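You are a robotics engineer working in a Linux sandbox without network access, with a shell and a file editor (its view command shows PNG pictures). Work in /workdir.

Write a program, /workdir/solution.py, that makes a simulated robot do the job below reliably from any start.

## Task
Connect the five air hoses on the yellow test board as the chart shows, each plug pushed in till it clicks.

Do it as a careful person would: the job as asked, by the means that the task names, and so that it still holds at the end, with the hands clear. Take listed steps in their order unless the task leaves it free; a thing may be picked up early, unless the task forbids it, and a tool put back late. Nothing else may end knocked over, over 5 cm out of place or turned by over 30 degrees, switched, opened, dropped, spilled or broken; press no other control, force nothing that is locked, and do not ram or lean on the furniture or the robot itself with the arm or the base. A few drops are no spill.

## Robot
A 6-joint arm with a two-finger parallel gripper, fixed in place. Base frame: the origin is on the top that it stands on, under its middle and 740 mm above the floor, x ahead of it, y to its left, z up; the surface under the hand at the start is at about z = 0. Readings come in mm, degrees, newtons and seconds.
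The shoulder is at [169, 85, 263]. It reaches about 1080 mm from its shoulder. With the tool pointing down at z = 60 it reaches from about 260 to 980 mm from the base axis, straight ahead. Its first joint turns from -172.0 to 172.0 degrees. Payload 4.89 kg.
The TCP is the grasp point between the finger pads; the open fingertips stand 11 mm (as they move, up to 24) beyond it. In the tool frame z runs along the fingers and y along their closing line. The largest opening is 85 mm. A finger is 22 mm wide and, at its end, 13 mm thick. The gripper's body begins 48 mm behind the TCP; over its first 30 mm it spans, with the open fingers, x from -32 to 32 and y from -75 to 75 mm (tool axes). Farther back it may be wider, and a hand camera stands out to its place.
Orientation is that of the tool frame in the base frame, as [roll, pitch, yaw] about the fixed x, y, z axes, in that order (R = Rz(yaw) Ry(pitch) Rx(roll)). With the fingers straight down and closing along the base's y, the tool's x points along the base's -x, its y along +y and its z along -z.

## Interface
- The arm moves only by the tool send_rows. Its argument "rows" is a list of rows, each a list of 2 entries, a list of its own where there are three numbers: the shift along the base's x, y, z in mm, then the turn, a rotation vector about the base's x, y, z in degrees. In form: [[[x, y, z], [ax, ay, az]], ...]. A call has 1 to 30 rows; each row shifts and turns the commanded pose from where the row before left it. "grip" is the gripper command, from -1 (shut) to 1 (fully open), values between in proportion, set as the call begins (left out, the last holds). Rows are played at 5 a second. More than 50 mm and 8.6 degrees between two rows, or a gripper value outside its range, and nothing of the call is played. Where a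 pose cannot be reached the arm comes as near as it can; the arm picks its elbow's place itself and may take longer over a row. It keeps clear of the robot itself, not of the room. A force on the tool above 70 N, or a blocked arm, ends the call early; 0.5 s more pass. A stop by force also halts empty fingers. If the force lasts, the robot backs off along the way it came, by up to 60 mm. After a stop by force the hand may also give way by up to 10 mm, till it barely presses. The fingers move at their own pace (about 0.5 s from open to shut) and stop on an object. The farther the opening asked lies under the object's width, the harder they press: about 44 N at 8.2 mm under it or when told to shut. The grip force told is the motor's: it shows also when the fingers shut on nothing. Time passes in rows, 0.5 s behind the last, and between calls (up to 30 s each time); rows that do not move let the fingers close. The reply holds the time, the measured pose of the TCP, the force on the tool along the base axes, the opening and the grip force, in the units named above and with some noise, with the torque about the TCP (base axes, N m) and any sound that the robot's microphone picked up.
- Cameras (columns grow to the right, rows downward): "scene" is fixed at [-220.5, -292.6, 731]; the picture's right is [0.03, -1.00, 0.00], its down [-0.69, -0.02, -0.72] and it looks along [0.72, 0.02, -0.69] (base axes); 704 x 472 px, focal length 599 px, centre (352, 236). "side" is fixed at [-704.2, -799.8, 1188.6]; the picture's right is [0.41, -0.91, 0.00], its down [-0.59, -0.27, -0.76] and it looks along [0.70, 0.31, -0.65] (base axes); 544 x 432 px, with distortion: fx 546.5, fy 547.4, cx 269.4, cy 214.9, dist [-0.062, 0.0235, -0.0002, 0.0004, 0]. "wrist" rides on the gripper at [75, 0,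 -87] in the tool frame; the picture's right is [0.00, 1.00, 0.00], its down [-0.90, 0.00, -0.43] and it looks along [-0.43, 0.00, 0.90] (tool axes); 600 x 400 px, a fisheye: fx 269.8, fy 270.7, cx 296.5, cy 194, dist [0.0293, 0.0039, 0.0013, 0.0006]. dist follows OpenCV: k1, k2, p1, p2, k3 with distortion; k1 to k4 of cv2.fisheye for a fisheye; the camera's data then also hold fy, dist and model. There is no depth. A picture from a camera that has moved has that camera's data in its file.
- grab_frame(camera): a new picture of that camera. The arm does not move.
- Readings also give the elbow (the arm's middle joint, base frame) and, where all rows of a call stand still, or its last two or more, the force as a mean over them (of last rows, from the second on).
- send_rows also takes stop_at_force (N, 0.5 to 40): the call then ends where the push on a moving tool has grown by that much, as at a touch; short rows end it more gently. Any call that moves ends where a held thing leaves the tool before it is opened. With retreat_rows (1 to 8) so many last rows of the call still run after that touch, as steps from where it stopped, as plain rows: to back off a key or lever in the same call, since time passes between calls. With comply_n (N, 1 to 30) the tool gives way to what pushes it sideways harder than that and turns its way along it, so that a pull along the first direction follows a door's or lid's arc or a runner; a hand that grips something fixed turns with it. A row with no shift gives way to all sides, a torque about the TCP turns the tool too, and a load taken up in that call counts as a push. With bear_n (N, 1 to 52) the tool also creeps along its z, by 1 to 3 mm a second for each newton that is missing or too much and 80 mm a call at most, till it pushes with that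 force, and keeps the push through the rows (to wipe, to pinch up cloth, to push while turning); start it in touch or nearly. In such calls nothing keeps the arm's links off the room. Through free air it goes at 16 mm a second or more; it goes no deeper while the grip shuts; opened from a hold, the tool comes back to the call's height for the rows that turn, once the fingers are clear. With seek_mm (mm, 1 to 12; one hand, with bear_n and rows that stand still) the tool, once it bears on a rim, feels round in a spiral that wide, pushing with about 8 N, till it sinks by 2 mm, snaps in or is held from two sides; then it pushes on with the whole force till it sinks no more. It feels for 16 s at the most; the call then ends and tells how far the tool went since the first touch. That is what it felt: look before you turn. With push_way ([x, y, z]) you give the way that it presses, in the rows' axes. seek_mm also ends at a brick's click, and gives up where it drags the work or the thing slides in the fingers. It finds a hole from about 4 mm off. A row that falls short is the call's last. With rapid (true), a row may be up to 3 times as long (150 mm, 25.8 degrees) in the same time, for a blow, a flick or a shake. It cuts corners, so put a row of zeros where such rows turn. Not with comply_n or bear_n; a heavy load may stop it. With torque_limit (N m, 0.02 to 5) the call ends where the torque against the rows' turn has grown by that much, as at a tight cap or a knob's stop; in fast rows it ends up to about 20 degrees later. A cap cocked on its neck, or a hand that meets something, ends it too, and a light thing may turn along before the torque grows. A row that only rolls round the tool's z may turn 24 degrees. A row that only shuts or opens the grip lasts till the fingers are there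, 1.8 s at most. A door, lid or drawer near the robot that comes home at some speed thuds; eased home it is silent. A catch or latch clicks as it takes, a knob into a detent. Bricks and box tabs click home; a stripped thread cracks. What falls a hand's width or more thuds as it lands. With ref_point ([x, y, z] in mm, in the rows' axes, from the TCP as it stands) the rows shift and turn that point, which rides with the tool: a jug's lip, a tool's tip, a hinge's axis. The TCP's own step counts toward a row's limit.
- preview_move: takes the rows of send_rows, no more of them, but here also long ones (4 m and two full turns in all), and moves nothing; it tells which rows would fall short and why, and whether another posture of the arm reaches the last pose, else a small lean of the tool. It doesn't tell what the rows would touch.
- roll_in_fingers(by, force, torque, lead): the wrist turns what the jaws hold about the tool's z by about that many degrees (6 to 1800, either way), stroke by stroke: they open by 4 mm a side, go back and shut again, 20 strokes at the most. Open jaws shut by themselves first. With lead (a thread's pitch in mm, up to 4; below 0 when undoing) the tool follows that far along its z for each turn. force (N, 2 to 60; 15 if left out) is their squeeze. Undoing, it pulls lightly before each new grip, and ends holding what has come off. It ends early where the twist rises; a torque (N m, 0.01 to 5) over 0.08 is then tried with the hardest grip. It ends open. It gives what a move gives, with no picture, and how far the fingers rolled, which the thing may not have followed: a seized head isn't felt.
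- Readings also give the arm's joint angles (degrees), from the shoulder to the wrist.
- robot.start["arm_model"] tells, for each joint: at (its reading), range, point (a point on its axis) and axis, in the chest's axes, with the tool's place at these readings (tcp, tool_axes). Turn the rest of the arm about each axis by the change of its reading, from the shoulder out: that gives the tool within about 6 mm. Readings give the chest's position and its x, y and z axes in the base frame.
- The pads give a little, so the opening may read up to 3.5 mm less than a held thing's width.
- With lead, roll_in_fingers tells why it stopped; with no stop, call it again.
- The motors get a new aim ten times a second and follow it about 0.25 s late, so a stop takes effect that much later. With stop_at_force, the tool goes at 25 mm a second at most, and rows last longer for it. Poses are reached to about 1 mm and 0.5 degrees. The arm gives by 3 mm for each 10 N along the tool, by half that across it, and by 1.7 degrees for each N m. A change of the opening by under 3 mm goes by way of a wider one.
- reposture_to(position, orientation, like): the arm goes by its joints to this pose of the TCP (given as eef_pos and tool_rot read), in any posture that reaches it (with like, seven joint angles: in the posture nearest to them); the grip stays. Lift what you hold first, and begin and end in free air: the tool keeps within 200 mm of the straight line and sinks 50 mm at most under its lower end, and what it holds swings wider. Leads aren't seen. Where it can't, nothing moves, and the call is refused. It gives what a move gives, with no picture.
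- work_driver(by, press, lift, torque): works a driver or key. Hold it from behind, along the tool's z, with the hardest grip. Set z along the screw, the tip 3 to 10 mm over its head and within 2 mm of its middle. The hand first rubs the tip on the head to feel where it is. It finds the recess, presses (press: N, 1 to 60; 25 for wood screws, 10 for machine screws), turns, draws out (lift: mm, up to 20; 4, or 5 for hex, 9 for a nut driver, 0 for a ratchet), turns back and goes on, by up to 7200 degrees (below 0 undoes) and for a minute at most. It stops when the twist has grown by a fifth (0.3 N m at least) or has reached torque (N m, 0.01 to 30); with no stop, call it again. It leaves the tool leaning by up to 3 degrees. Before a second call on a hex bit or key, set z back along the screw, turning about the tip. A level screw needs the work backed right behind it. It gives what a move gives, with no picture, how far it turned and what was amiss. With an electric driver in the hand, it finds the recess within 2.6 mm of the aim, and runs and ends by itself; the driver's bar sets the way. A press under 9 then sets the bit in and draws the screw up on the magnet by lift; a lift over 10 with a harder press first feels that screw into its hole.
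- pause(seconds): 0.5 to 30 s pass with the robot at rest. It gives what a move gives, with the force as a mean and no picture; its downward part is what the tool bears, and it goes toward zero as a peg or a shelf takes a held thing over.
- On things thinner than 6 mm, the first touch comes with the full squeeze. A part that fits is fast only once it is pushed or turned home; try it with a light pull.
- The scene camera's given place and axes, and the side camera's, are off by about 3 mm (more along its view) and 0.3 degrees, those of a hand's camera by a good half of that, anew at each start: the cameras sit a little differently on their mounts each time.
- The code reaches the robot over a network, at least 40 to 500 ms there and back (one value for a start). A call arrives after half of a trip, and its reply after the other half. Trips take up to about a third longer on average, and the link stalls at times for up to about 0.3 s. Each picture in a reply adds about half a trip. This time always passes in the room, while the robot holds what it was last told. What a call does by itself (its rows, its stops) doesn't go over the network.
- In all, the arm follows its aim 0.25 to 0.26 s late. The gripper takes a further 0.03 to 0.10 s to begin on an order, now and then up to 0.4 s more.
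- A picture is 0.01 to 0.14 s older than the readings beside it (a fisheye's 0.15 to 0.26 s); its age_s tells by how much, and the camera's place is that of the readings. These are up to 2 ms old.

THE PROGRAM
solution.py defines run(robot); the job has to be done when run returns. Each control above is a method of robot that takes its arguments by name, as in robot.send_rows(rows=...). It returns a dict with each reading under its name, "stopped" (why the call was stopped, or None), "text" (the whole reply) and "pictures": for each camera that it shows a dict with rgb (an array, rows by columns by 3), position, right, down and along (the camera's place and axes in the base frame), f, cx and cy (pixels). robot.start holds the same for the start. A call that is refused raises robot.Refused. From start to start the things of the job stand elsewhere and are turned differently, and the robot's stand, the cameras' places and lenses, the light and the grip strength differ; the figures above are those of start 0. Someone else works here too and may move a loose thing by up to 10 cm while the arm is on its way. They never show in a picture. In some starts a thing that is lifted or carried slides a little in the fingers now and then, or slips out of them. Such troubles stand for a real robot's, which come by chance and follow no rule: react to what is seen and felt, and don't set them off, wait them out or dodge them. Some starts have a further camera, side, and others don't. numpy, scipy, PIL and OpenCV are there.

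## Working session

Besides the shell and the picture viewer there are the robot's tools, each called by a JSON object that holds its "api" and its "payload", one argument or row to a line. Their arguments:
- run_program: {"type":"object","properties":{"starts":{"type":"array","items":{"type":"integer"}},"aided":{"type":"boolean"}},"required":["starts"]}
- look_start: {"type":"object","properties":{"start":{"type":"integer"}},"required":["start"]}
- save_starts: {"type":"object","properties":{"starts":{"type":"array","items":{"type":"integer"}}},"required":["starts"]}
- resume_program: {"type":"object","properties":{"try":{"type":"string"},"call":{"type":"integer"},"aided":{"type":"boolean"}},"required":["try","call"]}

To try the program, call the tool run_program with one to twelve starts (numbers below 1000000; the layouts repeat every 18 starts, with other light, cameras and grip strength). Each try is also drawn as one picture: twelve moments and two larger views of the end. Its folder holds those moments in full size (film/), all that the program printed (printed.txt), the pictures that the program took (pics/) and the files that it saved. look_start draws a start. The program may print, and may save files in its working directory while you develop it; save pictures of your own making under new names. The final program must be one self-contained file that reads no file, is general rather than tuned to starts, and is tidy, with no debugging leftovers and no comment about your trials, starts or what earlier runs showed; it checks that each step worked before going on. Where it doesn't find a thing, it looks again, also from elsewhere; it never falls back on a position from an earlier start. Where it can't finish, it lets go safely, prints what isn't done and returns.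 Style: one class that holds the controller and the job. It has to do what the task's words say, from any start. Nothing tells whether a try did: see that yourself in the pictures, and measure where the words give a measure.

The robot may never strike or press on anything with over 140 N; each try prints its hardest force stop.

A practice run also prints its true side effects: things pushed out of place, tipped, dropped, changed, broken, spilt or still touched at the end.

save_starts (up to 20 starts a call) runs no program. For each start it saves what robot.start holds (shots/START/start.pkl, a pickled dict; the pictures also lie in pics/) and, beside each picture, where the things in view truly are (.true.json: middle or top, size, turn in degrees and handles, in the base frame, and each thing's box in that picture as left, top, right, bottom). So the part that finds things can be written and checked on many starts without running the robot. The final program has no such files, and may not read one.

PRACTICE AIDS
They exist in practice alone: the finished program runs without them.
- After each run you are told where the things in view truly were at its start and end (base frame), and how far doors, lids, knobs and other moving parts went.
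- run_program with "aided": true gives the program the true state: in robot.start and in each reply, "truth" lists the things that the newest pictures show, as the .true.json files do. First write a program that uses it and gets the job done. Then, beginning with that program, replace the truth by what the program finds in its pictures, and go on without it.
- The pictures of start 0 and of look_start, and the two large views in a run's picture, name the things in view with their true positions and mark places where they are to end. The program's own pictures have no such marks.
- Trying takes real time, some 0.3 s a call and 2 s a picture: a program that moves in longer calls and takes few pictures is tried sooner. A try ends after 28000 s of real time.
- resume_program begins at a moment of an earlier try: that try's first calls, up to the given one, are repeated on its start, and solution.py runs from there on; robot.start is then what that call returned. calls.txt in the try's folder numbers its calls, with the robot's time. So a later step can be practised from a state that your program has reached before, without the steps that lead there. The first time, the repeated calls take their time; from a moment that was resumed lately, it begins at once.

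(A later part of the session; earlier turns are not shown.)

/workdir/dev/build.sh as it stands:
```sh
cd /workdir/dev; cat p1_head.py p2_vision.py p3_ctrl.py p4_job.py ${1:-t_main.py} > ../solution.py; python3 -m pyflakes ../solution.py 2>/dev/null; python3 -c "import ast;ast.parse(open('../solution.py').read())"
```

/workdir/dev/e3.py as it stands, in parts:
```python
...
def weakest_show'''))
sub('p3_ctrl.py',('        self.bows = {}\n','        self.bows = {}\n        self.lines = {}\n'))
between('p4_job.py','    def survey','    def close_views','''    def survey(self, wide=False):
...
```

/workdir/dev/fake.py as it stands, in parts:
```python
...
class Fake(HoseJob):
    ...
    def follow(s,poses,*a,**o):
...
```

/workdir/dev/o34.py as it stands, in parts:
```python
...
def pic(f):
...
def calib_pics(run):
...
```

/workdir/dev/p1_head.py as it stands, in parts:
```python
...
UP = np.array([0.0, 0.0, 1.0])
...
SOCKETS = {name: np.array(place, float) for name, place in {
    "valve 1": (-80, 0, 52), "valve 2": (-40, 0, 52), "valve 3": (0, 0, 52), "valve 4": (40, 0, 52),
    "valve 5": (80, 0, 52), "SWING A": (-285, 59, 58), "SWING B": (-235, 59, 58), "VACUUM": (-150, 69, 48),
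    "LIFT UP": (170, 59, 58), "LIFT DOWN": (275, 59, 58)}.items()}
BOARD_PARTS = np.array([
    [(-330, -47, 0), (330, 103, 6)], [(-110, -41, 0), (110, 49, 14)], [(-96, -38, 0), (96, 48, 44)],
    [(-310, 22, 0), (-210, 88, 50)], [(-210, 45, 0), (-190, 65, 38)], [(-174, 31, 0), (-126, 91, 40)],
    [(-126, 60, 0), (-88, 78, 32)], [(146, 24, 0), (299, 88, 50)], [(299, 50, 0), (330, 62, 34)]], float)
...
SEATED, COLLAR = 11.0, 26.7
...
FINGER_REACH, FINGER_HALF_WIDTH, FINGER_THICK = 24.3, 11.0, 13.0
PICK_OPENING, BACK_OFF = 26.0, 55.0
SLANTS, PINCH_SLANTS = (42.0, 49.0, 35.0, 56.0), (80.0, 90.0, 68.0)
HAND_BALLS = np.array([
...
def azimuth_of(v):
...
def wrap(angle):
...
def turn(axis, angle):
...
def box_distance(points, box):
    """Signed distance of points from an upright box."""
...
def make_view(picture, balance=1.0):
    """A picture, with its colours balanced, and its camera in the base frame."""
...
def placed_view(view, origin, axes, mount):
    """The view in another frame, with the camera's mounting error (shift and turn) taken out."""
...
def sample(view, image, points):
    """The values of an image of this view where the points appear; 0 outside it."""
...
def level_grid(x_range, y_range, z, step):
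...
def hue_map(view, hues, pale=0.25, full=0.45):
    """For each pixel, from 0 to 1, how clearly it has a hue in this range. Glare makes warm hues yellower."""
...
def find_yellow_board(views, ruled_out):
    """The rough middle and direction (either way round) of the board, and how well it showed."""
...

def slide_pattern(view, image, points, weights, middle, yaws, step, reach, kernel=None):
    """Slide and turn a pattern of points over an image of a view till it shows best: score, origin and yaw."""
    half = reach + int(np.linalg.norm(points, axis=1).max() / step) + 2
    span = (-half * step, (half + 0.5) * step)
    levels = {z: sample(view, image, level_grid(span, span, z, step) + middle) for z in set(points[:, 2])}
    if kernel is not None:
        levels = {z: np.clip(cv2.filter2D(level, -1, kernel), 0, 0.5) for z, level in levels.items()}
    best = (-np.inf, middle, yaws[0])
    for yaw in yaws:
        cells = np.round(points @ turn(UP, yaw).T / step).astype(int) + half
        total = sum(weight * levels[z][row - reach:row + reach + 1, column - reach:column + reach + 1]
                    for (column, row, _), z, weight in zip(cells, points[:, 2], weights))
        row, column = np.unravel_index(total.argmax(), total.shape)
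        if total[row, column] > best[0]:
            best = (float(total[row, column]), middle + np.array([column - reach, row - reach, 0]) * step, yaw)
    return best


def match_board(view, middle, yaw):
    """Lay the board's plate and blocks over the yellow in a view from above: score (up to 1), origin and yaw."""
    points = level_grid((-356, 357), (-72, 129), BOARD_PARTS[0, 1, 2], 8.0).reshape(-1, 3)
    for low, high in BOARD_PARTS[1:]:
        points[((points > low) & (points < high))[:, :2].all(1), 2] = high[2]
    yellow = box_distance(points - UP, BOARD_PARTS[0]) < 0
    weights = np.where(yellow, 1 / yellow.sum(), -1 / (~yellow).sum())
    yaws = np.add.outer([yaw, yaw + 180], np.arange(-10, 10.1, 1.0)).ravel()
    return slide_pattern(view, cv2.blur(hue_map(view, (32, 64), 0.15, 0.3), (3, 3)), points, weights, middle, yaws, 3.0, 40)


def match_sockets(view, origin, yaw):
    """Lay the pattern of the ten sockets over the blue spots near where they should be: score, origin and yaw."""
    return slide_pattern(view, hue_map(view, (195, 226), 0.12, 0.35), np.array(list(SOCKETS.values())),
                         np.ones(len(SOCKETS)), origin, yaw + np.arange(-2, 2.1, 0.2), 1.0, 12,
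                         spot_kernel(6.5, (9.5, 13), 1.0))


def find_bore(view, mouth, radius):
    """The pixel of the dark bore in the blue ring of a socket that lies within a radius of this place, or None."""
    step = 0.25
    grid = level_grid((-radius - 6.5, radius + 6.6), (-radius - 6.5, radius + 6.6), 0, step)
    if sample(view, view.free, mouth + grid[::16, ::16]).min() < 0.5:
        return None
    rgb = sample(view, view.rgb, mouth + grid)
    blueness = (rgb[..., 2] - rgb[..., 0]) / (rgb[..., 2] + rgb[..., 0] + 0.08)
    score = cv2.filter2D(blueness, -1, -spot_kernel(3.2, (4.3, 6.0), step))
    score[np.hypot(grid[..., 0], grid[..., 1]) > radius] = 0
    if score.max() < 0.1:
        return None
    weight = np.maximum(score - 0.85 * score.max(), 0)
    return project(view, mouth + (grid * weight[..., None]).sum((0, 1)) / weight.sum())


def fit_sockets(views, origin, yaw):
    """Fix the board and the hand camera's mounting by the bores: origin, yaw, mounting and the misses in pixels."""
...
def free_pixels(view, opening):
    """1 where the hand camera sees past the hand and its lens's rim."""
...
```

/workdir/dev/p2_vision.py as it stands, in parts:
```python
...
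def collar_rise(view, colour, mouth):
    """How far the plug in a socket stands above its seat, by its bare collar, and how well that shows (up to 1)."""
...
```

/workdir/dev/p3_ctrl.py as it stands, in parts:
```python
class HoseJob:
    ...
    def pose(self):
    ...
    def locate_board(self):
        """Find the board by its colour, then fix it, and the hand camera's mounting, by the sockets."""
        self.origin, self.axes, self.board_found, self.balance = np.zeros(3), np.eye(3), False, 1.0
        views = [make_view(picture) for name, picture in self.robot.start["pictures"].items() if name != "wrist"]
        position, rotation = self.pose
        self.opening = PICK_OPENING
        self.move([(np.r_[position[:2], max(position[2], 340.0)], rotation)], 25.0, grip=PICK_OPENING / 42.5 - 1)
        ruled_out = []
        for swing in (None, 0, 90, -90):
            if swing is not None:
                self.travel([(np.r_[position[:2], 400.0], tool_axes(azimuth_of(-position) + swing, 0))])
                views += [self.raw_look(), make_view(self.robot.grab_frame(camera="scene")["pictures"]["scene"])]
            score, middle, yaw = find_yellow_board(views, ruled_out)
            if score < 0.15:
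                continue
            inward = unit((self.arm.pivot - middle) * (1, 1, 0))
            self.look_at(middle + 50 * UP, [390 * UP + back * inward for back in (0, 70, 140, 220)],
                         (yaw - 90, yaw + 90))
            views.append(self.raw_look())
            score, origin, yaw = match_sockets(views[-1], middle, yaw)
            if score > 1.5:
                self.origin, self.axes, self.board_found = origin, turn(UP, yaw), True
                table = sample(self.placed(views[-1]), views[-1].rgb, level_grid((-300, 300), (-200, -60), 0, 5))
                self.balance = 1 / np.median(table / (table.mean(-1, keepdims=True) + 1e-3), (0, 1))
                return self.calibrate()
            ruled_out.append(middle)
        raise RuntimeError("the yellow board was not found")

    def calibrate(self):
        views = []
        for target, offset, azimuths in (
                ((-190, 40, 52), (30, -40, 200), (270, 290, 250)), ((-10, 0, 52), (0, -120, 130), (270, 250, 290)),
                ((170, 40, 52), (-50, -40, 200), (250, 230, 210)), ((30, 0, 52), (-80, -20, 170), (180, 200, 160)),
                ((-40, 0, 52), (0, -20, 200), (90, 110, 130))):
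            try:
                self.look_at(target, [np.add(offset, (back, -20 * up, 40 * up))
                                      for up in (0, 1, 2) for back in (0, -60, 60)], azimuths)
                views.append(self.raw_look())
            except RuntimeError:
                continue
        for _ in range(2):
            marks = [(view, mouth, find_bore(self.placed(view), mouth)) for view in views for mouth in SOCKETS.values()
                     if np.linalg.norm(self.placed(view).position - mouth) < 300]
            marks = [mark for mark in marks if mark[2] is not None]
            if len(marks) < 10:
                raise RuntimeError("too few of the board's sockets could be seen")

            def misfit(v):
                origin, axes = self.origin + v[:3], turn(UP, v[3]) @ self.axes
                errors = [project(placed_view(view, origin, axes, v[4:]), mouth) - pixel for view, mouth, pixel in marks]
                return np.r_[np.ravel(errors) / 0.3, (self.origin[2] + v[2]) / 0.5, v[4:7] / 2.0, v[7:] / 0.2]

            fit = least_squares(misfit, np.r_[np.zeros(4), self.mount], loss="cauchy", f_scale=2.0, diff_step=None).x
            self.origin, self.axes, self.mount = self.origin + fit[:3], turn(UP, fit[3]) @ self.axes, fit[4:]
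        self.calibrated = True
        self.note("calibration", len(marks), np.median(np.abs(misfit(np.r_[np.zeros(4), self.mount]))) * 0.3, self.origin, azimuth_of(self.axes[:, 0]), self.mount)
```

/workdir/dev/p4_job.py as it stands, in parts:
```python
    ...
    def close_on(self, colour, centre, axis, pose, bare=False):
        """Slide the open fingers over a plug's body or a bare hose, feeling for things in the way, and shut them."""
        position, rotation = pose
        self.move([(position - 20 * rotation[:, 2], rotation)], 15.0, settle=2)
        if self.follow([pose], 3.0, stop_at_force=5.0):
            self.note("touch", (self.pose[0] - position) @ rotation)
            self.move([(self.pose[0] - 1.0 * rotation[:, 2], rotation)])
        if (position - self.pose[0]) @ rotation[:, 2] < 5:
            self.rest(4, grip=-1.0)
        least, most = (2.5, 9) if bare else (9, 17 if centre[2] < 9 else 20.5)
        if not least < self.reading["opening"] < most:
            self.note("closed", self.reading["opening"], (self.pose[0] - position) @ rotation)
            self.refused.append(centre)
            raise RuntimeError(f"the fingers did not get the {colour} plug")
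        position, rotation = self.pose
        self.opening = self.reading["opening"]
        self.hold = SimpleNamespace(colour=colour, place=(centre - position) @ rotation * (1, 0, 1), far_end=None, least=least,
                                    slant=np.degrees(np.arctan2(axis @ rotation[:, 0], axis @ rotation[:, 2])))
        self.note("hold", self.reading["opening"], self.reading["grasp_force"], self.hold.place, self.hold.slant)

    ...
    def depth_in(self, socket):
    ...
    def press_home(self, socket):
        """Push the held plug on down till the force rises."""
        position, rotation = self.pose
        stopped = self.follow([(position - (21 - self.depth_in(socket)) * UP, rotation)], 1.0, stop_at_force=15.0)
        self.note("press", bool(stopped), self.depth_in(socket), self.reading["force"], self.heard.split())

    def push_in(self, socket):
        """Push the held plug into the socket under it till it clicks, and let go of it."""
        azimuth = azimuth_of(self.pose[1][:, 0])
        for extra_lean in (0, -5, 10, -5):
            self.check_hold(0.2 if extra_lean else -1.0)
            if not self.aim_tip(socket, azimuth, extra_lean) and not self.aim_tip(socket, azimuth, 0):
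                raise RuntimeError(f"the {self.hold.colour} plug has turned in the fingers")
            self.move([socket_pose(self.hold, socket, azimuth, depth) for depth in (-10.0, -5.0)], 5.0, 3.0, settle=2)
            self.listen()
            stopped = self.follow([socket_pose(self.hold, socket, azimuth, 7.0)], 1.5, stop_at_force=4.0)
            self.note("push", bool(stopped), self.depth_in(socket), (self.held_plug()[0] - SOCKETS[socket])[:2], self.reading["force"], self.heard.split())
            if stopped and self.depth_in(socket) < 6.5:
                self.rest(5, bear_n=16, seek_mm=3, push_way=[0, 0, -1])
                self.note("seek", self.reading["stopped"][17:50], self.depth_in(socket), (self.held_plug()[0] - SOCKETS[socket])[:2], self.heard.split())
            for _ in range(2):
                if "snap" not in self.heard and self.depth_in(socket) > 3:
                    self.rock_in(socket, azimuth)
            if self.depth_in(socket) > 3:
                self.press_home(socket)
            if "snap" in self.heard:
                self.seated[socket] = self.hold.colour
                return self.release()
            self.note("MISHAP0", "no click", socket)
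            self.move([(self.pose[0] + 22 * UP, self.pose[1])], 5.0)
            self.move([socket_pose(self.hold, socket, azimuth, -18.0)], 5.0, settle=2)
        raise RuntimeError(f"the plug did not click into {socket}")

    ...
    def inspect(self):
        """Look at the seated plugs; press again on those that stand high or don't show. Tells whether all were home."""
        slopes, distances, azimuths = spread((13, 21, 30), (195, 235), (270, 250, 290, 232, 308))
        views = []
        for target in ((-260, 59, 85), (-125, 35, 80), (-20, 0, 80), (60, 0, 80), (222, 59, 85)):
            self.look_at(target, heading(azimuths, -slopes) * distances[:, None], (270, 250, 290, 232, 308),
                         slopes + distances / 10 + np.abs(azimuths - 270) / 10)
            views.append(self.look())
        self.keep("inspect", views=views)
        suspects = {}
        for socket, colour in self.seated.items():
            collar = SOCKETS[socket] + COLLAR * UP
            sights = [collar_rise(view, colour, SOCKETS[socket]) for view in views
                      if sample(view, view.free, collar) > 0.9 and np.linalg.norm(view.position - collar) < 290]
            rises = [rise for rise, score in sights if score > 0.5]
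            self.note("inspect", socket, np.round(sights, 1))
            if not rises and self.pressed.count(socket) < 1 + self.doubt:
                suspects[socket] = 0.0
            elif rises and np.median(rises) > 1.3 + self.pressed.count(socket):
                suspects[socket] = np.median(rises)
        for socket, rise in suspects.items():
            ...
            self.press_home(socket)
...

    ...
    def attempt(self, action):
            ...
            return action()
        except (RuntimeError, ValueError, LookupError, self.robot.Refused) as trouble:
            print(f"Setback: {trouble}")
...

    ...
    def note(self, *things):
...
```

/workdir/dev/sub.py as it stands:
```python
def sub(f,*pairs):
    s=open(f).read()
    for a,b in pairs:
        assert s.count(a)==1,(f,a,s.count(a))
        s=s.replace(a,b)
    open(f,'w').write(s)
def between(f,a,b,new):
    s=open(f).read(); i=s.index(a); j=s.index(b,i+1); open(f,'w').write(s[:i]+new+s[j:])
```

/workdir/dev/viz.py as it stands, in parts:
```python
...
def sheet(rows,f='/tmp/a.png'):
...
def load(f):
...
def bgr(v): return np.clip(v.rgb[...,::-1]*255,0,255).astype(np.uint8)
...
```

```bash
cd /workdir/dev; python3 - <<'E'
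from sub import *
sub('p3_ctrl.py',('''            score, origin, yaw = match_sockets(views[-1], middle, yaw)
            if score > 1.5:
                self.origin, self.axes, self.board_found = origin, turn(UP, yaw), True
''','''            score, origin, yaw = match_board(views[-1], middle, yaw)
            self.note("board", score, origin, yaw)
            if score > 0.35:
                self.origin, self.axes, self.board_found = origin, turn(UP, yaw), True
'''))
s=open('p3_ctrl.py').read()
i=s.index('        for _ in range(2):\n            marks')
s=s[:i]+'''        origin, yaw, mount, misses = fit_sockets(views, self.origin, azimuth_of(self.axes[:, 0]))
        self.note("calibration", len(misses), np.median(misses), origin, yaw, mount)
        if (misses < 0.8).sum() < max(14, 0.75 * len(misses)):
            raise RuntimeError("too few of the board's sockets could be made out")
        self.origin, self.axes, self.mount, self.calibrated = origin, turn(UP, yaw), mount, True
'''
open('p3_ctrl.py','w').write(s)
E
cat > o37.py <<'E'
# calibration from the yellow match alone
from o34 import *
import time,re
for d in sorted(glob.glob('../runs/0*_start*'))[int(sys.argv[2])%2::2]:
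    run=d.split('/')[-1]
    if int(run[:3])<int(sys.argv[1]) or not os.path.exists(d+'/log.txt'): continue
    L=[l for l in open(d+'/log.txt') if 'calibration' in l]
    if not L: continue
    m=re.search(r'\] calibration \S+ \S+ (\[.*?\]) (\S+) (\[.*\])',L[0]); 
    if not m: continue
    o=np.array(eval(m[1])); y=float(m[2]); mt=np.array(eval(m[3]))
    st=[pic(f) for f in glob.glob(f'{d}/pics/000_s*.png')]
    if not st: continue
    s0,middle,yaw=find_yellow_board([make_view(p) for p in st],[])
    fs=calib_pics(run)
    if run in('025_start50','025_start19'): fs=sorted(glob.glob(f'{d}/pics/*_wrist.png'))[7:13]
    v=make_view(pic(fs[0]));v.free=free_pixels(v,26); axes=turn(UP,y)
    s1,o1,y1=match_board(v,middle,yaw)
    table=sample(placed_view(v,o,axes,np.zeros(6)),v.rgb,level_grid((-300,300),(-200,-60),0,5))
    bal=1/np.median(table/(table.mean(-1,keepdims=True)+1e-3),(0,1))
    vs=[]
    for f in fs[1:]:
        w=make_view(pic(f),bal); w.free=free_pixels(w,26); vs.append(w)
    o0,y0,m0,miss=fit_sockets(vs,o1,y1)
    print(run,round(s1,2),((o1-o0)@axes).round(),(o0-o).round(1),round(wrap(y0-y),2),len(miss),(miss<0.8).sum())
E
(python3 o37.py 19 0 > /tmp/c0 & python3 o37.py 19 1 > /tmp/c1; wait); cat /tmp/c0 /tmp/c1
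```

```text
019_start1 0.72 [ 1.  1. -0.] [ 0.   0.1 -0.1] 0.01 28 27
019_start5 0.73 [-2.  2. -0.] [-0.  0.  0.] 0.0 30 30
019_start7 0.68 [ 1.  2. -0.] [-0. -0.  0.] 0.0 31 31
020_start0 0.71 [-1. -1.  0.] [-0.  0. -0.] 0.0 30 30
020_start11 0.72 [2. 2. 0.] [-0. -0. -0.] -0.0 30 30
021_start12 0.73 [ 5. -2. -0.] [-0.  0.  0.] -0.0 30 30
021_start14 0.71 [-0.  4.  0.] [-0. -0.  0.] -0.0 30 29
021_start16 0.7 [ 2.  7. -0.] [-0.  0.  0.] -0.01 31 31
021_start8 0.7 [-3.  5. -0.] [-0.  0. -0.] 0.0 31 31
022_start8 0.69 [-3.  5. -0.] [-0.  0. -0.] -0.0 31 31
024_start20 0.71 [-1.  5. -0.] [0. 0. 0.] 0.0 30 30
024_start26 0.71 [-2.  4.  0.] [ 0. -0. -0.] -0.01 30 30
024_start32 0.68 [ 3.  5. -0.] [-0. -0. -0.] 0.0 31 30
024_start34 0.52 [0. 2. 0.] [ 0.  0. -0.] 0.0 30 30
025_start18 0.67 [-2.  5.  0.] [-0. -0. -0.] -0.01 29 29
025_start28 0.71 [ 2.  2. -0.] [-0.  0.  0.] -0.0 30 29
025_start40 0.74 [ 3.  0. -0.] [ 0. -0.  0.] 0.0 31 31
025_start50 0.71 [ 5.  4. -0.] [-2.5 -4.9 -0.1] 0.21 30 29
019_start11 0.72 [ 2.  2. -0.] [-0. -0. -0.] -0.0 30 30
019_start6 0.73 [ 2.  3. -0.] [ 0. -0.  0.] -0.0 30 30
019_start9 0.7 [2. 4. 0.] [ 0.  0. -0.] 0.01 29 29
020_start1 0.73 [ 1.  1. -0.] [ 0.  0. -0.] 0.01 30 30
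020_start6 0.73 [2. 3. 0.] [-0. -0.  0.] -0.0 30 30
021_start13 0.69 [0. 2. 0.] [-0. -0. -0.] 0.0 31 31
021_start15 0.69 [-2.  3.  0.] [ 0.  0. -0.] -0.0 30 30
021_start17 0.71 [-2.  5. -0.] [-0.   0.   0.1] 0.0 31 31
021_start9 0.7 [2. 4. 0.] [ 0.   0.1 -0.1] 0.0 29 29
024_start22 0.74 [-2. -3.  0.] [ 0. -0.  0.] 0.0 29 29
024_start27 0.69 [-0.  4.  0.] [ 0. -0.  0.] 0.0 30 30
024_start33 0.72 [-1.  2.  0.] [-0. -0. -0.] -0.01 30 30
024_start35 0.71 [-4.  5.  0.] [-0. -0. -0.] 0.0 29 29
025_start19 0.71 [1. 5. 0.] [-0. -0.  0.] -0.0 29 29
025_start38 0.72 [ 4. -1.  0.] [-0.  0.  0.] -0.0 30 30
025_start45 0.71 [ 3. -1.  0.] [-0. -0. -0.] -0.0 30 30
025_start51 0.69 [-3.  3.  0.] [-0. -0. -0.] 0.0 28 28
```

```bash
cd /workdir/dev; python3 - <<'E'
from sub import *
between('p1_head.py','def slide_pattern','def find_bore','''def match_board(view, middle, yaw):
    """Slide the board's plate and blocks over the yellow in a view from above: score (up to 1), origin and yaw."""
    step, reach, half = 3.0, 40, 170
    points = level_grid((-356, 357), (-72, 129), BOARD_PARTS[0, 1, 2], 8.0).reshape(-1, 3)
    for low, high in BOARD_PARTS[1:]:
        points[((points > low) & (points < high))[:, :2].all(1), 2] = high[2]
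    bare = box_distance(points - UP, BOARD_PARTS[0]) < 0
    weights = np.where(bare, 1 / bare.sum(), -1 / (~bare).sum())
    yellow, span = cv2.blur(hue_map(view, (32, 64), 0.15, 0.3), (3, 3)), (-half * step, half * step)
    levels = {z: sample(view, yellow, level_grid(span, span, z, step) + middle) for z in set(points[:, 2])}
    best = (0.0, middle, yaw)
    for guess in np.add.outer([yaw, yaw + 180], np.arange(-10, 10.1, 1.0)).ravel():
        cells = np.round(points @ turn(UP, guess).T / step).astype(int) + half
        total = sum(weight * levels[z][row - reach:row + reach + 1, column - reach:column + reach + 1]
                    for (column, row, _), z, weight in zip(cells, points[:, 2], weights))
        row, column = np.unravel_index(total.argmax(), total.shape)
        if total[row, column] > best[0]:
            best = (float(total[row, column]), middle + np.array([column - reach, row - reach, 0]) * step, guess)
    return best


''')
sub('p4_job.py',('self.reading["stopped"][17:50]','str(self.reading["stopped"])[17:50]'),
 ('17 if centre[2] < 9 else 20.5','17 if centre[2] < 9 else 21'))
E
sh build.sh; python3 o37.py 25 0; python3 o37.py 25 1; cat ev.sh; sh ev.sh 025_start45 440 520; sh ev.sh 025_start19 380 440
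```

```text
025_start18 0.67 [-2.  5.  0.] [-0. -0. -0.] -0.01 29 29
025_start28 0.71 [ 2.  2. -0.] [-0.  0.  0.] -0.0 30 29
025_start40 0.74 [ 3.  0. -0.] [ 0. -0.  0.] 0.0 31 31
025_start50 0.71 [ 5.  4. -0.] [-2.5 -4.9 -0.1] 0.21 30 29
025_start19 0.71 [1. 5. 0.] [-0. -0.  0.] -0.0 29 29
025_start38 0.72 [ 4. -1.  0.] [-0.  0.  0.] -0.0 30 30
025_start45 0.71 [ 3. -1.  0.] [-0. -0. -0.] -0.0 30 30
025_start51 0.69 [-3.  3.  0.] [-0. -0. -0.] 0.0 28 28
# ev.sh RUN FROM TO
awk -v a=$2 -v b=$3 '{t=substr($1,2,length($1)-2)+0} t>=a && t<=b' /workdir/runs/$1/log.txt | cut -c1-${4:-200}
[446] landed [-7.66, -8.94, 18.0] 332.81 262.03
[474]  plug [230.6, -117.8, 18.7] [317.0, 49.0, 34.0] [0.18, 0.14, 0.15] 0.73 1.0 true off [-1.4, -0.5, -0.9, 0.9, -0.4]
[474] grasp 24.75 {'green': 55}
[482] hold 14.6 43.5 [-1.47, 0.0, 20.22] 42.21
[482] steer 13.99 [293, 283, 274, 264, 254, 255, 255, 265, 260] 12.3
[494]  plug [-149.9, 67.4, 91.7] [-100.0, 90.0, 0.0] [14.6] 11.47 0.76 true off [10.9, 0.5, 7.7, 2.0, 11.6]
[494] MISHAP RuntimeError('the yellow plug sits badly in the fingers')
[496] steer 13.1 [263, 260, 257, 264, 271, 278, 285, 292, 299, 299, 299] 11.7
[496] put down 309.0
[515] landed [3.92, 3.71, 18.0] 310.17 264.64
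[389] landed [-23.59, -33.2, 18.0] 335.37 254.35
[401]  plug [148.9, -103.3, 18.1] [311.0, 50.0, 29.0] [0.12, 0.15, 0.12] -0.15 1.0 true off [-1.2, 0.8, -0.1, 4.5, -1.1]
[401] grasp 45.94 {}
[408] hold 14.4 28.1 [-0.53, 0.0, 18.64] 35.22
[408] steer 45.69 [337, 328, 328, 319, 310, 311, 302, 303, 310] 12.0
[421]  plug [-285.6, 58.7, 99.5] [-50.0, 90.0, 0.0] [14.1] -12.33 0.53 true off [12.0, -0.6, 19.0, 1.6, 17.1]
[421] MISHAP RuntimeError('the green plug sits badly in the fingers')
[423] steer 22.49 [302, 300, 298, 307, 315, 323, 331, 339, 337, 337, 337] 12.92
[423] put down 327.0
```

```bash
cd /workdir/dev; sh ev.sh 025_start38 285 360 260; echo; sh ev.sh 025_start18 115 200 260; echo; sh ev.sh 025_start28 150 215 260; echo; grep -B8 -A3 "be swept" ../runs/025_start28/log.txt | cut -c1-220
```

```text
[316]  plug [69.9, -177.7, 8.6] [332.0, 2.0, -1.0] [0.13, 0.16, 0.14] 0.69 1.0 true off [-0.5, 0.4, -1.0, 3.1, -1.5]
[316] grasp 29.18 {'green': 44}
[321] touch [0.79, 0.14, -9.8]
[322] closed 26.6 [0.63, 0.49, -9.97]
[322] MISHAP RuntimeError('the fingers did not get the yellow plug')
[346] grasps yellow[78, -171, 7]=98g green[30, -196, 7]=2 green[404, -135, 7]=2 orange[211, -94, 7]=32b orange[-163, -154, 7]=2 blue[272, -137, 7]=44g blue[-93, -56, 7]=inf
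[346] moves   y~-165a=79 y~-190a=80 y~-12a=81 y~-214a=85 y~-36a=85 y~13a=111 y>o o>b
[346] CHOSE yellow aside bare

[144]  plug [91.8, -180.2, 7.8] [357.0, -2.0, 0.0] [0.12, 0.11, 0.12] 0.49 1.0 true off [-0.4, 0.3, -0.7, -0.2, -1.5]
[144] grasp 21.02 {'blue': 40}
[149] touch [0.57, 0.28, -7.2]
[150] closed 25.8 [0.51, 0.29, -7.28]
[150] MISHAP RuntimeError('the fingers did not get the yellow plug')
[172] grasps yellow[92, -180, 7]=90b green[25, -117, 7]=27r green[403, -144, 7]=3 orange[248, -204, 7]=2 orange[-130, -228, 7]=4 red[-163, -166, 7]=35y red[211, -102, 7]=32g blue[176, -196, 7]=29o blue[-203, -199, 7]=30y
[172] moves   y~-241a=70 y~-27a=85 y~-216a=89 y~47a=93 y~22a=96 y92=97 g>r
[172] CHOSE yellow aside bare

[165]  plug [39.4, -0.8, 94.4] [156.0, 90.0, 0.0] [14.1] 0.31 0.85 true off [0.9, -0.3, 1.1, 0.2, -6.7]
[174] feel 1 True -0.91
[174] lean -1.49 1.0 40.71
[178] push True 4.36 [0.05, -0.22] [0.4, -1.1, -3.0] []
[186] seek  it sank and bears again, or is h 8.42 [-1.75, 0.08] []
[190] MISHAP0 rock valve 4 14 11.69 ['snap'] None
[193] press False 13.49 [-3.7, -6.0, 29.8] ['snap']
[197] MISHAP RuntimeError('a move ended early (the arm fell short)')
[207] landed [-30.63, -58.68, 18.0] 302.5 291.75

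[824] feel 1 True 0.93
[824] lean 1.53 1.0 50.63
[829] push True 3.89 [-0.52, 0.04] [0.8, 0.6, -2.8] []
[832] seek  it sank and bears again, or is h 11.05 [-0.96, -1.12] ['snap']
[834] press True 11.08 [-0.3, 0.9, 0.7] ['snap']
[842] landed [-3.54, 12.6, 18.0] 334.28 256.15
[851]  plug [-4.3, -52.4, 17.6] [316.0, 51.0, -33.0] [0.19, 0.19] 0.82 1.0 true off [-1.8, -0.6, -0.0, 1.6, 0.2]
[851] dear 46.74 32.44 {'yellow': 4}
[851] MISHAP RuntimeError("the orange hose can't be swept to a better spot")
[862] landed [-8.58, 4.32, 18.0] 334.32 255.39
[874]  plug [-4.6, -52.1, 17.4] [316.0, 52.0, -39.0] [0.16, 0.21, 0.16] 0.7 1.0 true off [-1.6, -0.6, 0.4, 1.7, 0.5]
[874] grasp 44.71 {'yellow': 4}
```

```bash
cd /workdir/dev; cat > o38.py <<'E'
from viz import *
import re,os
for d in sorted(glob.glob('../runs/02*_start*')):
    fs=sorted(glob.glob(d+'/k*inspect.pkl'))
    if not fs: continue
    T,s=load(fs[0])
    truth=s.get('truth')
    out=[]
    for socket,colour in s['seated'].items():
        collar=SOCKETS[socket]+COLLAR*UP
        sights=[collar_rise(v,colour,SOCKETS[socket]) for v in T.views if sample(v,v.free,collar)>0.9 and np.linalg.norm(v.position-collar)<290]
        r=[a for a,b in sights if b>0.5]
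        P=[(np.array(t['centre'])-s['origin'])@s['axes'] for t in truth or [] if t['name']==colour+' hose plug']
        P=[p for p in P if np.hypot(*(p-SOCKETS[socket])[:2])<8]
        out.append((socket,np.round(r,1).tolist(),round(P[0][2]-SOCKETS[socket][2],1) if P else None))
    m=[np.median(r) for _,r,_ in out if r]
    print(d[8:],'median %.1f min %.1f max %.1f'%(np.median(m),min(m),max(m)),[o for o in out if not o[1] or np.median(o[1])>0.9])
E
python3 o38.py; grep -h "press again" -A6 ../runs/02[1-5]*/log.txt | grep -E "press|hold" | cut -c1-150
```

```text
[852] MISHAP0 press again valve 3 1.06
[862] hold 19.4 31.4 [0.11, -0.0, 20.86] 42.0
[864] press True 11.25 [-0.8, -1.0, 1.6] []
[867] MISHAP0 press again SWING A 1.1
[883] MISHAP0 press again valve 4 1.11
[892] hold 19.2 32.0 [-0.42, -0.0, 20.73] 42.0
[894] press True 11.07 [0.1, -1.0, 1.6] []
[898] MISHAP0 press again SWING B 0.98
[907] hold 13.7 31.7 [-1.53, -0.0, 20.91] 55.6
[909] press True 11.36 [0.1, -0.2, 0.2] []
[1024] MISHAP0 press again LIFT UP 1.47
[1034] hold 14.6 43.4 [-1.27, 0.0, 20.75] 55.7
[1037] press True 12.34 [0.4, 0.3, 0.9] []
[981] MISHAP0 press again valve 3 1.22
[991] hold 17.9 27.7 [-0.41, 0.0, 20.32] 41.9
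[993] press True 10.44 [0.5, -4.5, 1.7] []
[1011] MISHAP0 press again VACUUM 0.98
[1056] MISHAP0 press again SWING A 0.96
[1074] hold 20.0 28.0 [-1.03, -0.0, 20.17] 35.1
[1076] press True 11.55 [-0.5, 1.4, 0.3] []
[1027] MISHAP0 press again SWING B 1.94
[1039] hold 14.6 36.7 [-0.03, 0.0, 21.49] 49.1
[1040] press True 11.52 [-2.8, -1.8, 1.0] []
[1058] MISHAP0 press again SWING B 1.36
[1072] hold 14.2 25.9 [-1.85, 0.0, 22.28] 55.9
[1074] press True 11.64 [-0.5, -1.2, 0.0] []
[1139] MISHAP0 press again valve 4 1.37
[1149] hold 19.7 43.4 [1.15, 0.0, 20.02] 42.1
[1151] press True 11.24 [-1.9, 2.8, 1.9] []
[881] MISHAP0 press again valve 4 1.52
[891] hold 14.5 43.5 [-0.32, 0.0, 21.83] 41.9
[893] press True 11.78 [0.3, 0.8, 0.3] []
numpy/_core/fromnumeric.py:3860: RuntimeWarning: Mean of empty slice.
  return _methods._mean(a, axis=axis, dtype=dtype,
numpy/_core/_methods.py:144: RuntimeWarning: invalid value encountered in scalar divide
  ret = ret.dtype.type(ret / rcount)
Traceback (most recent call last):
  File "/workdir/dev/o38.py", line 17, in <module>
    print(d[8:],'median %.1f min %.1f max %.1f'%(np.median(m),min(m),max(m)),[o for o in out if not o[1] or np.median(o[1])>0.9])
                                                              ~~~^^^
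ValueError: min() iterable argument is empty
```

```bash
cd /workdir/dev; sed -i "s|    print(d\[8:\]|    if m: print(d[8:]|" o38.py; python3 o38.py 2>/dev/null
```

```text
021_start12 median 0.4 min -0.6 max 0.8 []
021_start13 median 0.6 min 0.0 max 1.1 [('valve 3', [1.1, 1.2], np.float64(10.4)), ('SWING A', [1.1], np.float64(10.4)), ('valve 4', [0.9, 1.2, 1.1], np.float64(10.4))]
021_start16 median 0.1 min -0.3 max 1.5 [('LIFT UP', [1.4, 1.6], np.float64(10.8))]
021_start17 median -0.2 min -0.7 max 0.6 []
021_start8 median 0.1 min -0.3 max 0.8 []
021_start9 median 0.5 min 0.2 max 1.1 [('valve 3', [1.0, 1.1, 1.2], np.float64(9.1))]
024_start20 median -0.1 min -0.3 max 0.6 []
024_start22 median 0.2 min -0.6 max 0.9 []
024_start26 median 0.6 min 0.3 max 0.9 []
024_start27 median 0.7 min 0.1 max 1.9 [('valve 2', [1.1, 0.7, 1.3], np.float64(9.3)), ('SWING B', [2.0, 1.9], np.float64(11.3))]
024_start32 median 0.1 min -0.5 max 0.9 []
024_start33 median 0.1 min -0.5 max 0.8 []
024_start34 median 0.2 min -0.2 max 0.7 []
024_start35 median 0.4 min -0.0 max 1.4 [('valve 4', [0.9, 1.0, 1.9], np.float64(10.4)), ('valve 3', [1.1, 0.9], np.float64(10.4)), ('SWING B', [1.1, 1.6], np.float64(10.4))]
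025_start18 median 0.2 min -0.2 max 0.9 []
025_start19 median -0.2 min -0.5 max 0.1 []
025_start28 median 0.1 min -0.7 max 0.6 []
025_start38 median 0.3 min 0.0 max 1.0 [('valve 4', [0.8, 1.0, 1.1], np.float64(10.5))]
025_start40 median -0.1 min -0.6 max 0.2 []
025_start45 median 0.3 min -0.1 max 1.4 [('valve 4', [1.4, 1.4, 1.4], np.float64(10.3))]
025_start51 median 0.3 min -0.2 max 1.5 [('valve 4', [1.5, 1.5, 2.3], np.float64(11.1))]
```

```bash
cd /workdir/dev; cat > o39.py <<'E'
from viz import *
import sys
for d in sys.argv[1:]:
    last=None
    for f in sorted(glob.glob(f'../runs/{d}/k*.pkl')):
        T,s=pickle.load(gzip.open(f))
        for t in s.get('truth') or []:
            if 'chart' in t['name'] or 'plan' in t['name']:
                c=np.array(t.get('centre',t.get('top')))
                if last is None or np.abs(c-last).max()>0.9: print(d,f[-18:],t['name'],((c-s['origin'])@s['axes']).round(),t.get('yaw',t.get('turn')))
                last=c
E
python3 o39.py $(ls ../runs | grep -E '^02[45]')
```

```text
024_start20 0/k0034_survey.pkl air plan chart [-48. 251. 133.] 74.0
024_start22 2/k0043_survey.pkl air plan chart [ 82. 261. 133.] -5.0
024_start22 t22/k0177_hold.pkl air plan chart [ 79. 251. 133.] -7.0
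024_start26 6/k0033_survey.pkl air plan chart [-51. 257. 133.] 86.0
024_start27 7/k0032_survey.pkl air plan chart [ 55. 274. 133.] 8.0
024_start32 2/k0033_survey.pkl air plan chart [-60. 224. 133.] 95.0
024_start33 3/k0037_survey.pkl air plan chart [-66. 239. 133.] 99.0
024_start34 4/k0034_survey.pkl air plan chart [ 31. 261. 133.] 2.0
024_start35 5/k0044_survey.pkl air plan chart [-41. 262. 133.] 100.0
025_start18 8/k0035_survey.pkl air plan chart [ 64. 250. 133.] -11.0
025_start19 9/k0131_survey.pkl air plan chart [-39. 274. 133.] 14.0
025_start19 t19/k1012_hold.pkl air plan chart [-37. 274. 133.] 14.0
025_start19 /k1065_inspect.pkl air plan chart [-32. 277. 133.] 13.0
025_start28 8/k0033_survey.pkl air plan chart [119. 215. 133.] 3.0
025_start38 8/k0041_survey.pkl air plan chart [-49. 251. 133.] 74.0
025_start40 0/k0038_survey.pkl air plan chart [ 82. 259. 133.] -5.0
025_start45 5/k0035_survey.pkl air plan chart [ 54. 274. 133.] 8.0
025_start50 0/k0128_survey.pkl air plan chart [-91. 277. 133.] 97.0
025_start51 1/k0034_survey.pkl air plan chart [-65. 239. 133.] 99.0
```

```bash
cd /workdir/dev; python3 - <<'E'
from viz import *
import json
for n in range(18):
    T=json.load(open(glob.glob(f'../shots/{n}/pics/*scene.true.json')[0]))
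    T=T if isinstance(T,list) else T.get('things',T)
    c=[t for t in T if 'chart' in t['name']]; b=[t for t in T if 'board' in t['name']]
    if n==0: print(c,b)
E
sh ev.sh 024_start22 40 180 200; sh ev.sh 025_start19 975 1070 200
```

```text
[] []
[43] grasps yellow[141, -103, 20]=25r yellow[-236, -126, 7]=2 green[-221, -81, 7]=2 green[148, -166, 7]=30or orange[-73, -255, 7]=54b orange[296, -165, 7]=3 red[169, -154, 7]=31g blue[-223, -180, 7]=2
[43] moves  {'red'} g-221a=-24 r169=-9 g148a=4 b-223a=8 r169a=24 y-236a=34 g>y b>o
[43] CHOSE green aside 
[71]  plug [-221.0, -80.8, 7.7] [162.0, -0.0, 3.0] [0.12, 0.1, 0.11] 0.22 1.0 true off [0.1, -1.0, -0.6, -0.5, -0.1]
[71] grasp 2.09 {}
[79] hold 14.1 33.0 [-3.81, 0.0, 22.24] 41.8
[79] lane 15.42 [105.0, -155.0, 4.0] 180
[79] steer 5.91 [165, 165, 165, 180, 180, 180, 180, 180, 180, 180, 180, 180, 180, 180, 180, 180, 180, 180] 15.9
[116] grasps yellow[140, -103, 19]=22 yellow[-236, -127, 7]=37g green[53, -121, 7]=45y green[-326, -156, 7]=2 orange[-73, -255, 7]=52b orange[295, -165, 7]=2 red[153, -155, 7]=4 blue[-230, -178, 7]=10
[116] moves  {'red'} r153=-39 r153a=-6 b-230a=-5 g-326a=2 y140a=4 y-236a=19 b>o
[116] CHOSE red  
[144]  plug [152.9, -154.4, 7.6] [283.0, 0.0, -2.0] [0.12, 0.13, 0.1] 0.69 1.0 true off [-0.9, -0.3, -0.5, -0.7, 0.4]
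[144] grasp 3.82 {}
[152] hold 14.1 32.9 [-6.56, -0.0, 21.95] 42.0
[152] landing 9.88 valve 4 315.0 6.0
[152] steer 29.84 [270, 270, 240, 225, 225, 225, 225, 225, 210, 195, 180, 165, 150, 135, 135, 135, 135, 135, 150, 150] 15.9
[177]  plug [39.9, 0.3, 92.8] [150.0, 90.0, 0.0] [14.1] -1.93 0.7 true off [-0.8, 0.3, -0.2, 2.6, -1.5]
[998]  plug [342.9, 49.7, 16.0] [355.0, 40.0, -12.0] [0.14, 0.2, 0.14] 0.03 1.0 true off [-1.0, -0.0, 0.1, 3.8, -0.7]
[998] grasp 24.65 {}
[1005] hold 14.3 28.1 [0.14, -0.0, 23.74] 49.13
[1005] steer 9.31 [321, 322, 323, 313, 314, 305, 295, 296, 300] 5.1
[1012]  plug [275.2, 58.2, 97.6] [-60.0, 90.0, 0.0] [14.3] 0.94 0.84 true off [0.1, 0.0, 1.9, 1.6, -2.8]
[1022] feel 1 True 2.11
[1022] lean 3.45 1.0 52.58
[1026] push True 3.3 [-0.18, -0.37] [-0.2, -0.2, -1.7] []
[1036] seek  it sank and bears again, or is h 8.33 [0.62, -0.65] []
[1040] MISHAP0 rock LIFT DOWN 14 12.46 ['snap'] None
[1043] press False 15.0 [3.6, 5.0, 26.1] ['snap']
[1065] inspect valve 3 [[-0.1, 0.9], [0.3, 0.9], [0.0, 0.9]]
[1065] inspect VACUUM [[-0.3, 0.9]]
[1065] inspect valve 1 [[0.3, 0.9], [-0.3, 0.9], [0.1, 0.8]]
[1065] inspect SWING A [[-0.2, 0.9], [0.4, 0.4]]
[1065] inspect valve 2 [[0.5, 0.9], [-0.8, 0.9], [-0.3, 0.9]]
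[1065] inspect SWING B [[-0.1, 0.9], [0.2, 0.9]]
[1065] inspect valve 4 [[-0.1, 0.9], [-0.1, 0.9], [-0.1, 0.9]]
[1065] inspect LIFT UP [[0.4, 0.9], [-0.2, 0.9]]
[1065] inspect valve 5 [[-0.1, 0.9], [-0.5, 0.9]]
[1065] inspect LIFT DOWN [[-0.5, 0.9]]
[1069] SEATED 10 True setbacks 3
```

```bash
cd /workdir/dev; python3 - <<'E'
from viz import *
T,s=pickle.load(gzip.open('../runs/024_start22/k0043_survey.pkl'))
for t in s['truth']:
    if 'chart' in t['name'] or t['name'].startswith('red'): print(t)
print(s['origin'],s['axes'])
T,s=load('../runs/024_start22/k0116_survey.pkl')
ims=[bgr(v) for v in T.views]
T,s=load('../runs/024_start22/k0177_hold.pkl')
im=cv2.resize(cv2.imread(sorted(glob.glob('../runs/024_start22/pics/*scene.png'))[0]),(600,400))
import os
print([os.path.basename(f) for f in sorted(glob.glob('../runs/024_start22/pics/*scene.png'))])
sc=[cv2.resize(cv2.imread(f),(600,400)) for f in sorted(glob.glob('../runs/024_start22/pics/*scene.png'))[:3]]
sheet([ims[1:4],sc])
E
```

```text
{'name': 'red air hose', 'centre': [895.0, 135.0, 34.0], 'corners': [[893.0, -16.0, 8.0], [983.0, 252.0, 20.0], [959.0, 242.0, 32.0], [893.0, -16.0, 8.0]], 'top_z': 57.0}
{'name': 'red hose plug', 'centre': [998.0, 259.0, 12.0], 'size': [14.0, 14.0, 42.0], 'yaw': -171.0, 'tilt': 63, 'foot_top_z': [-5.0, 28.0]}
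{'name': 'red hose plug', 'centre': [899.0, -34.0, 7.0], 'size': [14.0, 14.0, 42.0], 'yaw': -72.0, 'tilt': 88, 'foot_top_z': [0.0, 15.0]}
{'name': 'air plan chart', 'centre': [812.0, 381.0, 133.0], 'size': [420.0, 193.0, 265.0], 'yaw': -5.0, 'tilt': 0, 'foot_top_z': [0.0, 265.0]}
[730.15 120.06  -0.07] [[ 1.  0.  0.]
 [-0.  1.  0.]
 [ 0.  0.  1.]]
['000_scene.png', '045_scene.png', '076_scene.png', '116_scene.png', '141_scene.png', '199_scene.png', '224_scene.png', '261_scene.png', '284_scene.png', '321_scene.png', '345_scene.png', '381_scene.png']
```

View /tmp/a.png

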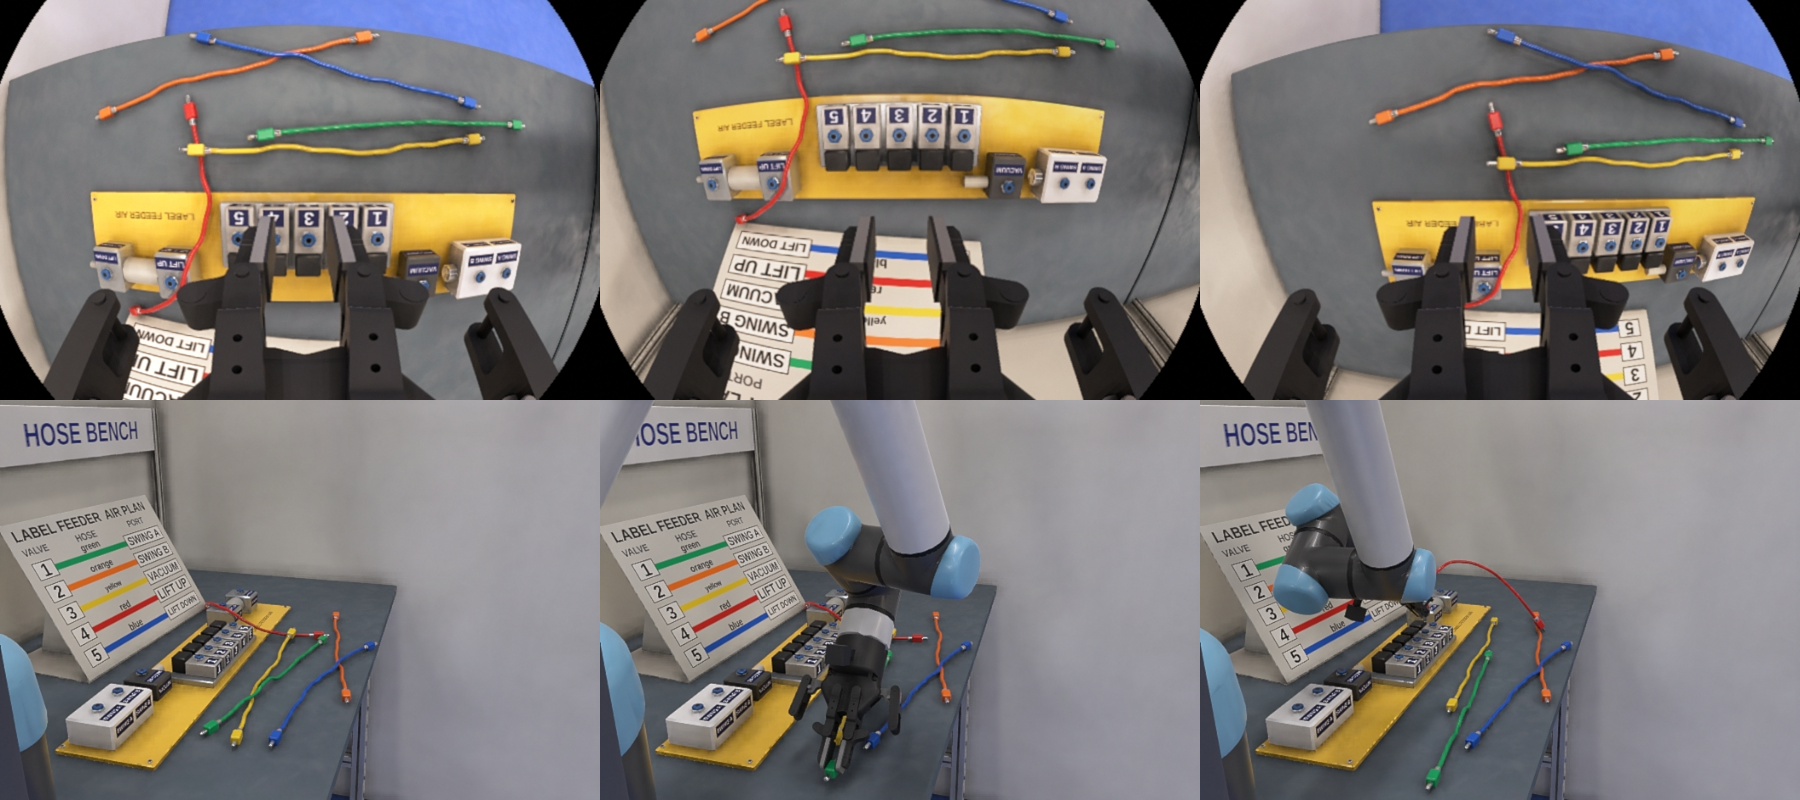

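```bash
cd /workdir/dev; python3 - <<'E'
from sub import *
sub('p4_job.py',('''        self.note("press", bool(stopped), self.depth_in(socket), self.reading["force"], self.heard.split())
''','''        self.note("press", bool(stopped), self.depth_in(socket), self.reading["force"], self.heard.split())
        if self.reading["force"][2] > 6:
            self.follow([(self.pose[0] + TOOL_GIVE * self.reading["force"][2] * UP, self.pose[1])], 3.0)
            self.note("eased", self.depth_in(socket), self.reading["force"])
'''),
('np.median(rises) > 1.3 + self.pressed.count(socket)','np.median(rises) > 2.2 - self.doubt + self.pressed.count(socket)'),
('except (RuntimeError, ValueError, LookupError, self.robot.Refused) as trouble','except (RuntimeError, ValueError, LookupError, TypeError, self.robot.Refused) as trouble'))
sub('p1_head.py',('PICK_OPENING, BACK_OFF = 26.0, 55.0\n','PICK_OPENING, BACK_OFF, TOOL_GIVE = 26.0, 55.0, 0.2\n'))
E
sh build.sh; grep -n "calibrate\|locate_board\|match_\|find_bore" fake.py | head; for f in p1_head p2_vision p3_ctrl p4_job; do cp $f.py old_${f}_h.py; done
```

```text
21:        best=max((match_sockets(v,mid,yaw) for v in V),key=lambda b:b[0])
59:    def locate_board(s):
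60:        p,r=s.pose; s.move([(np.r_[p[:2],340],r)]); s.calibrated=True
```

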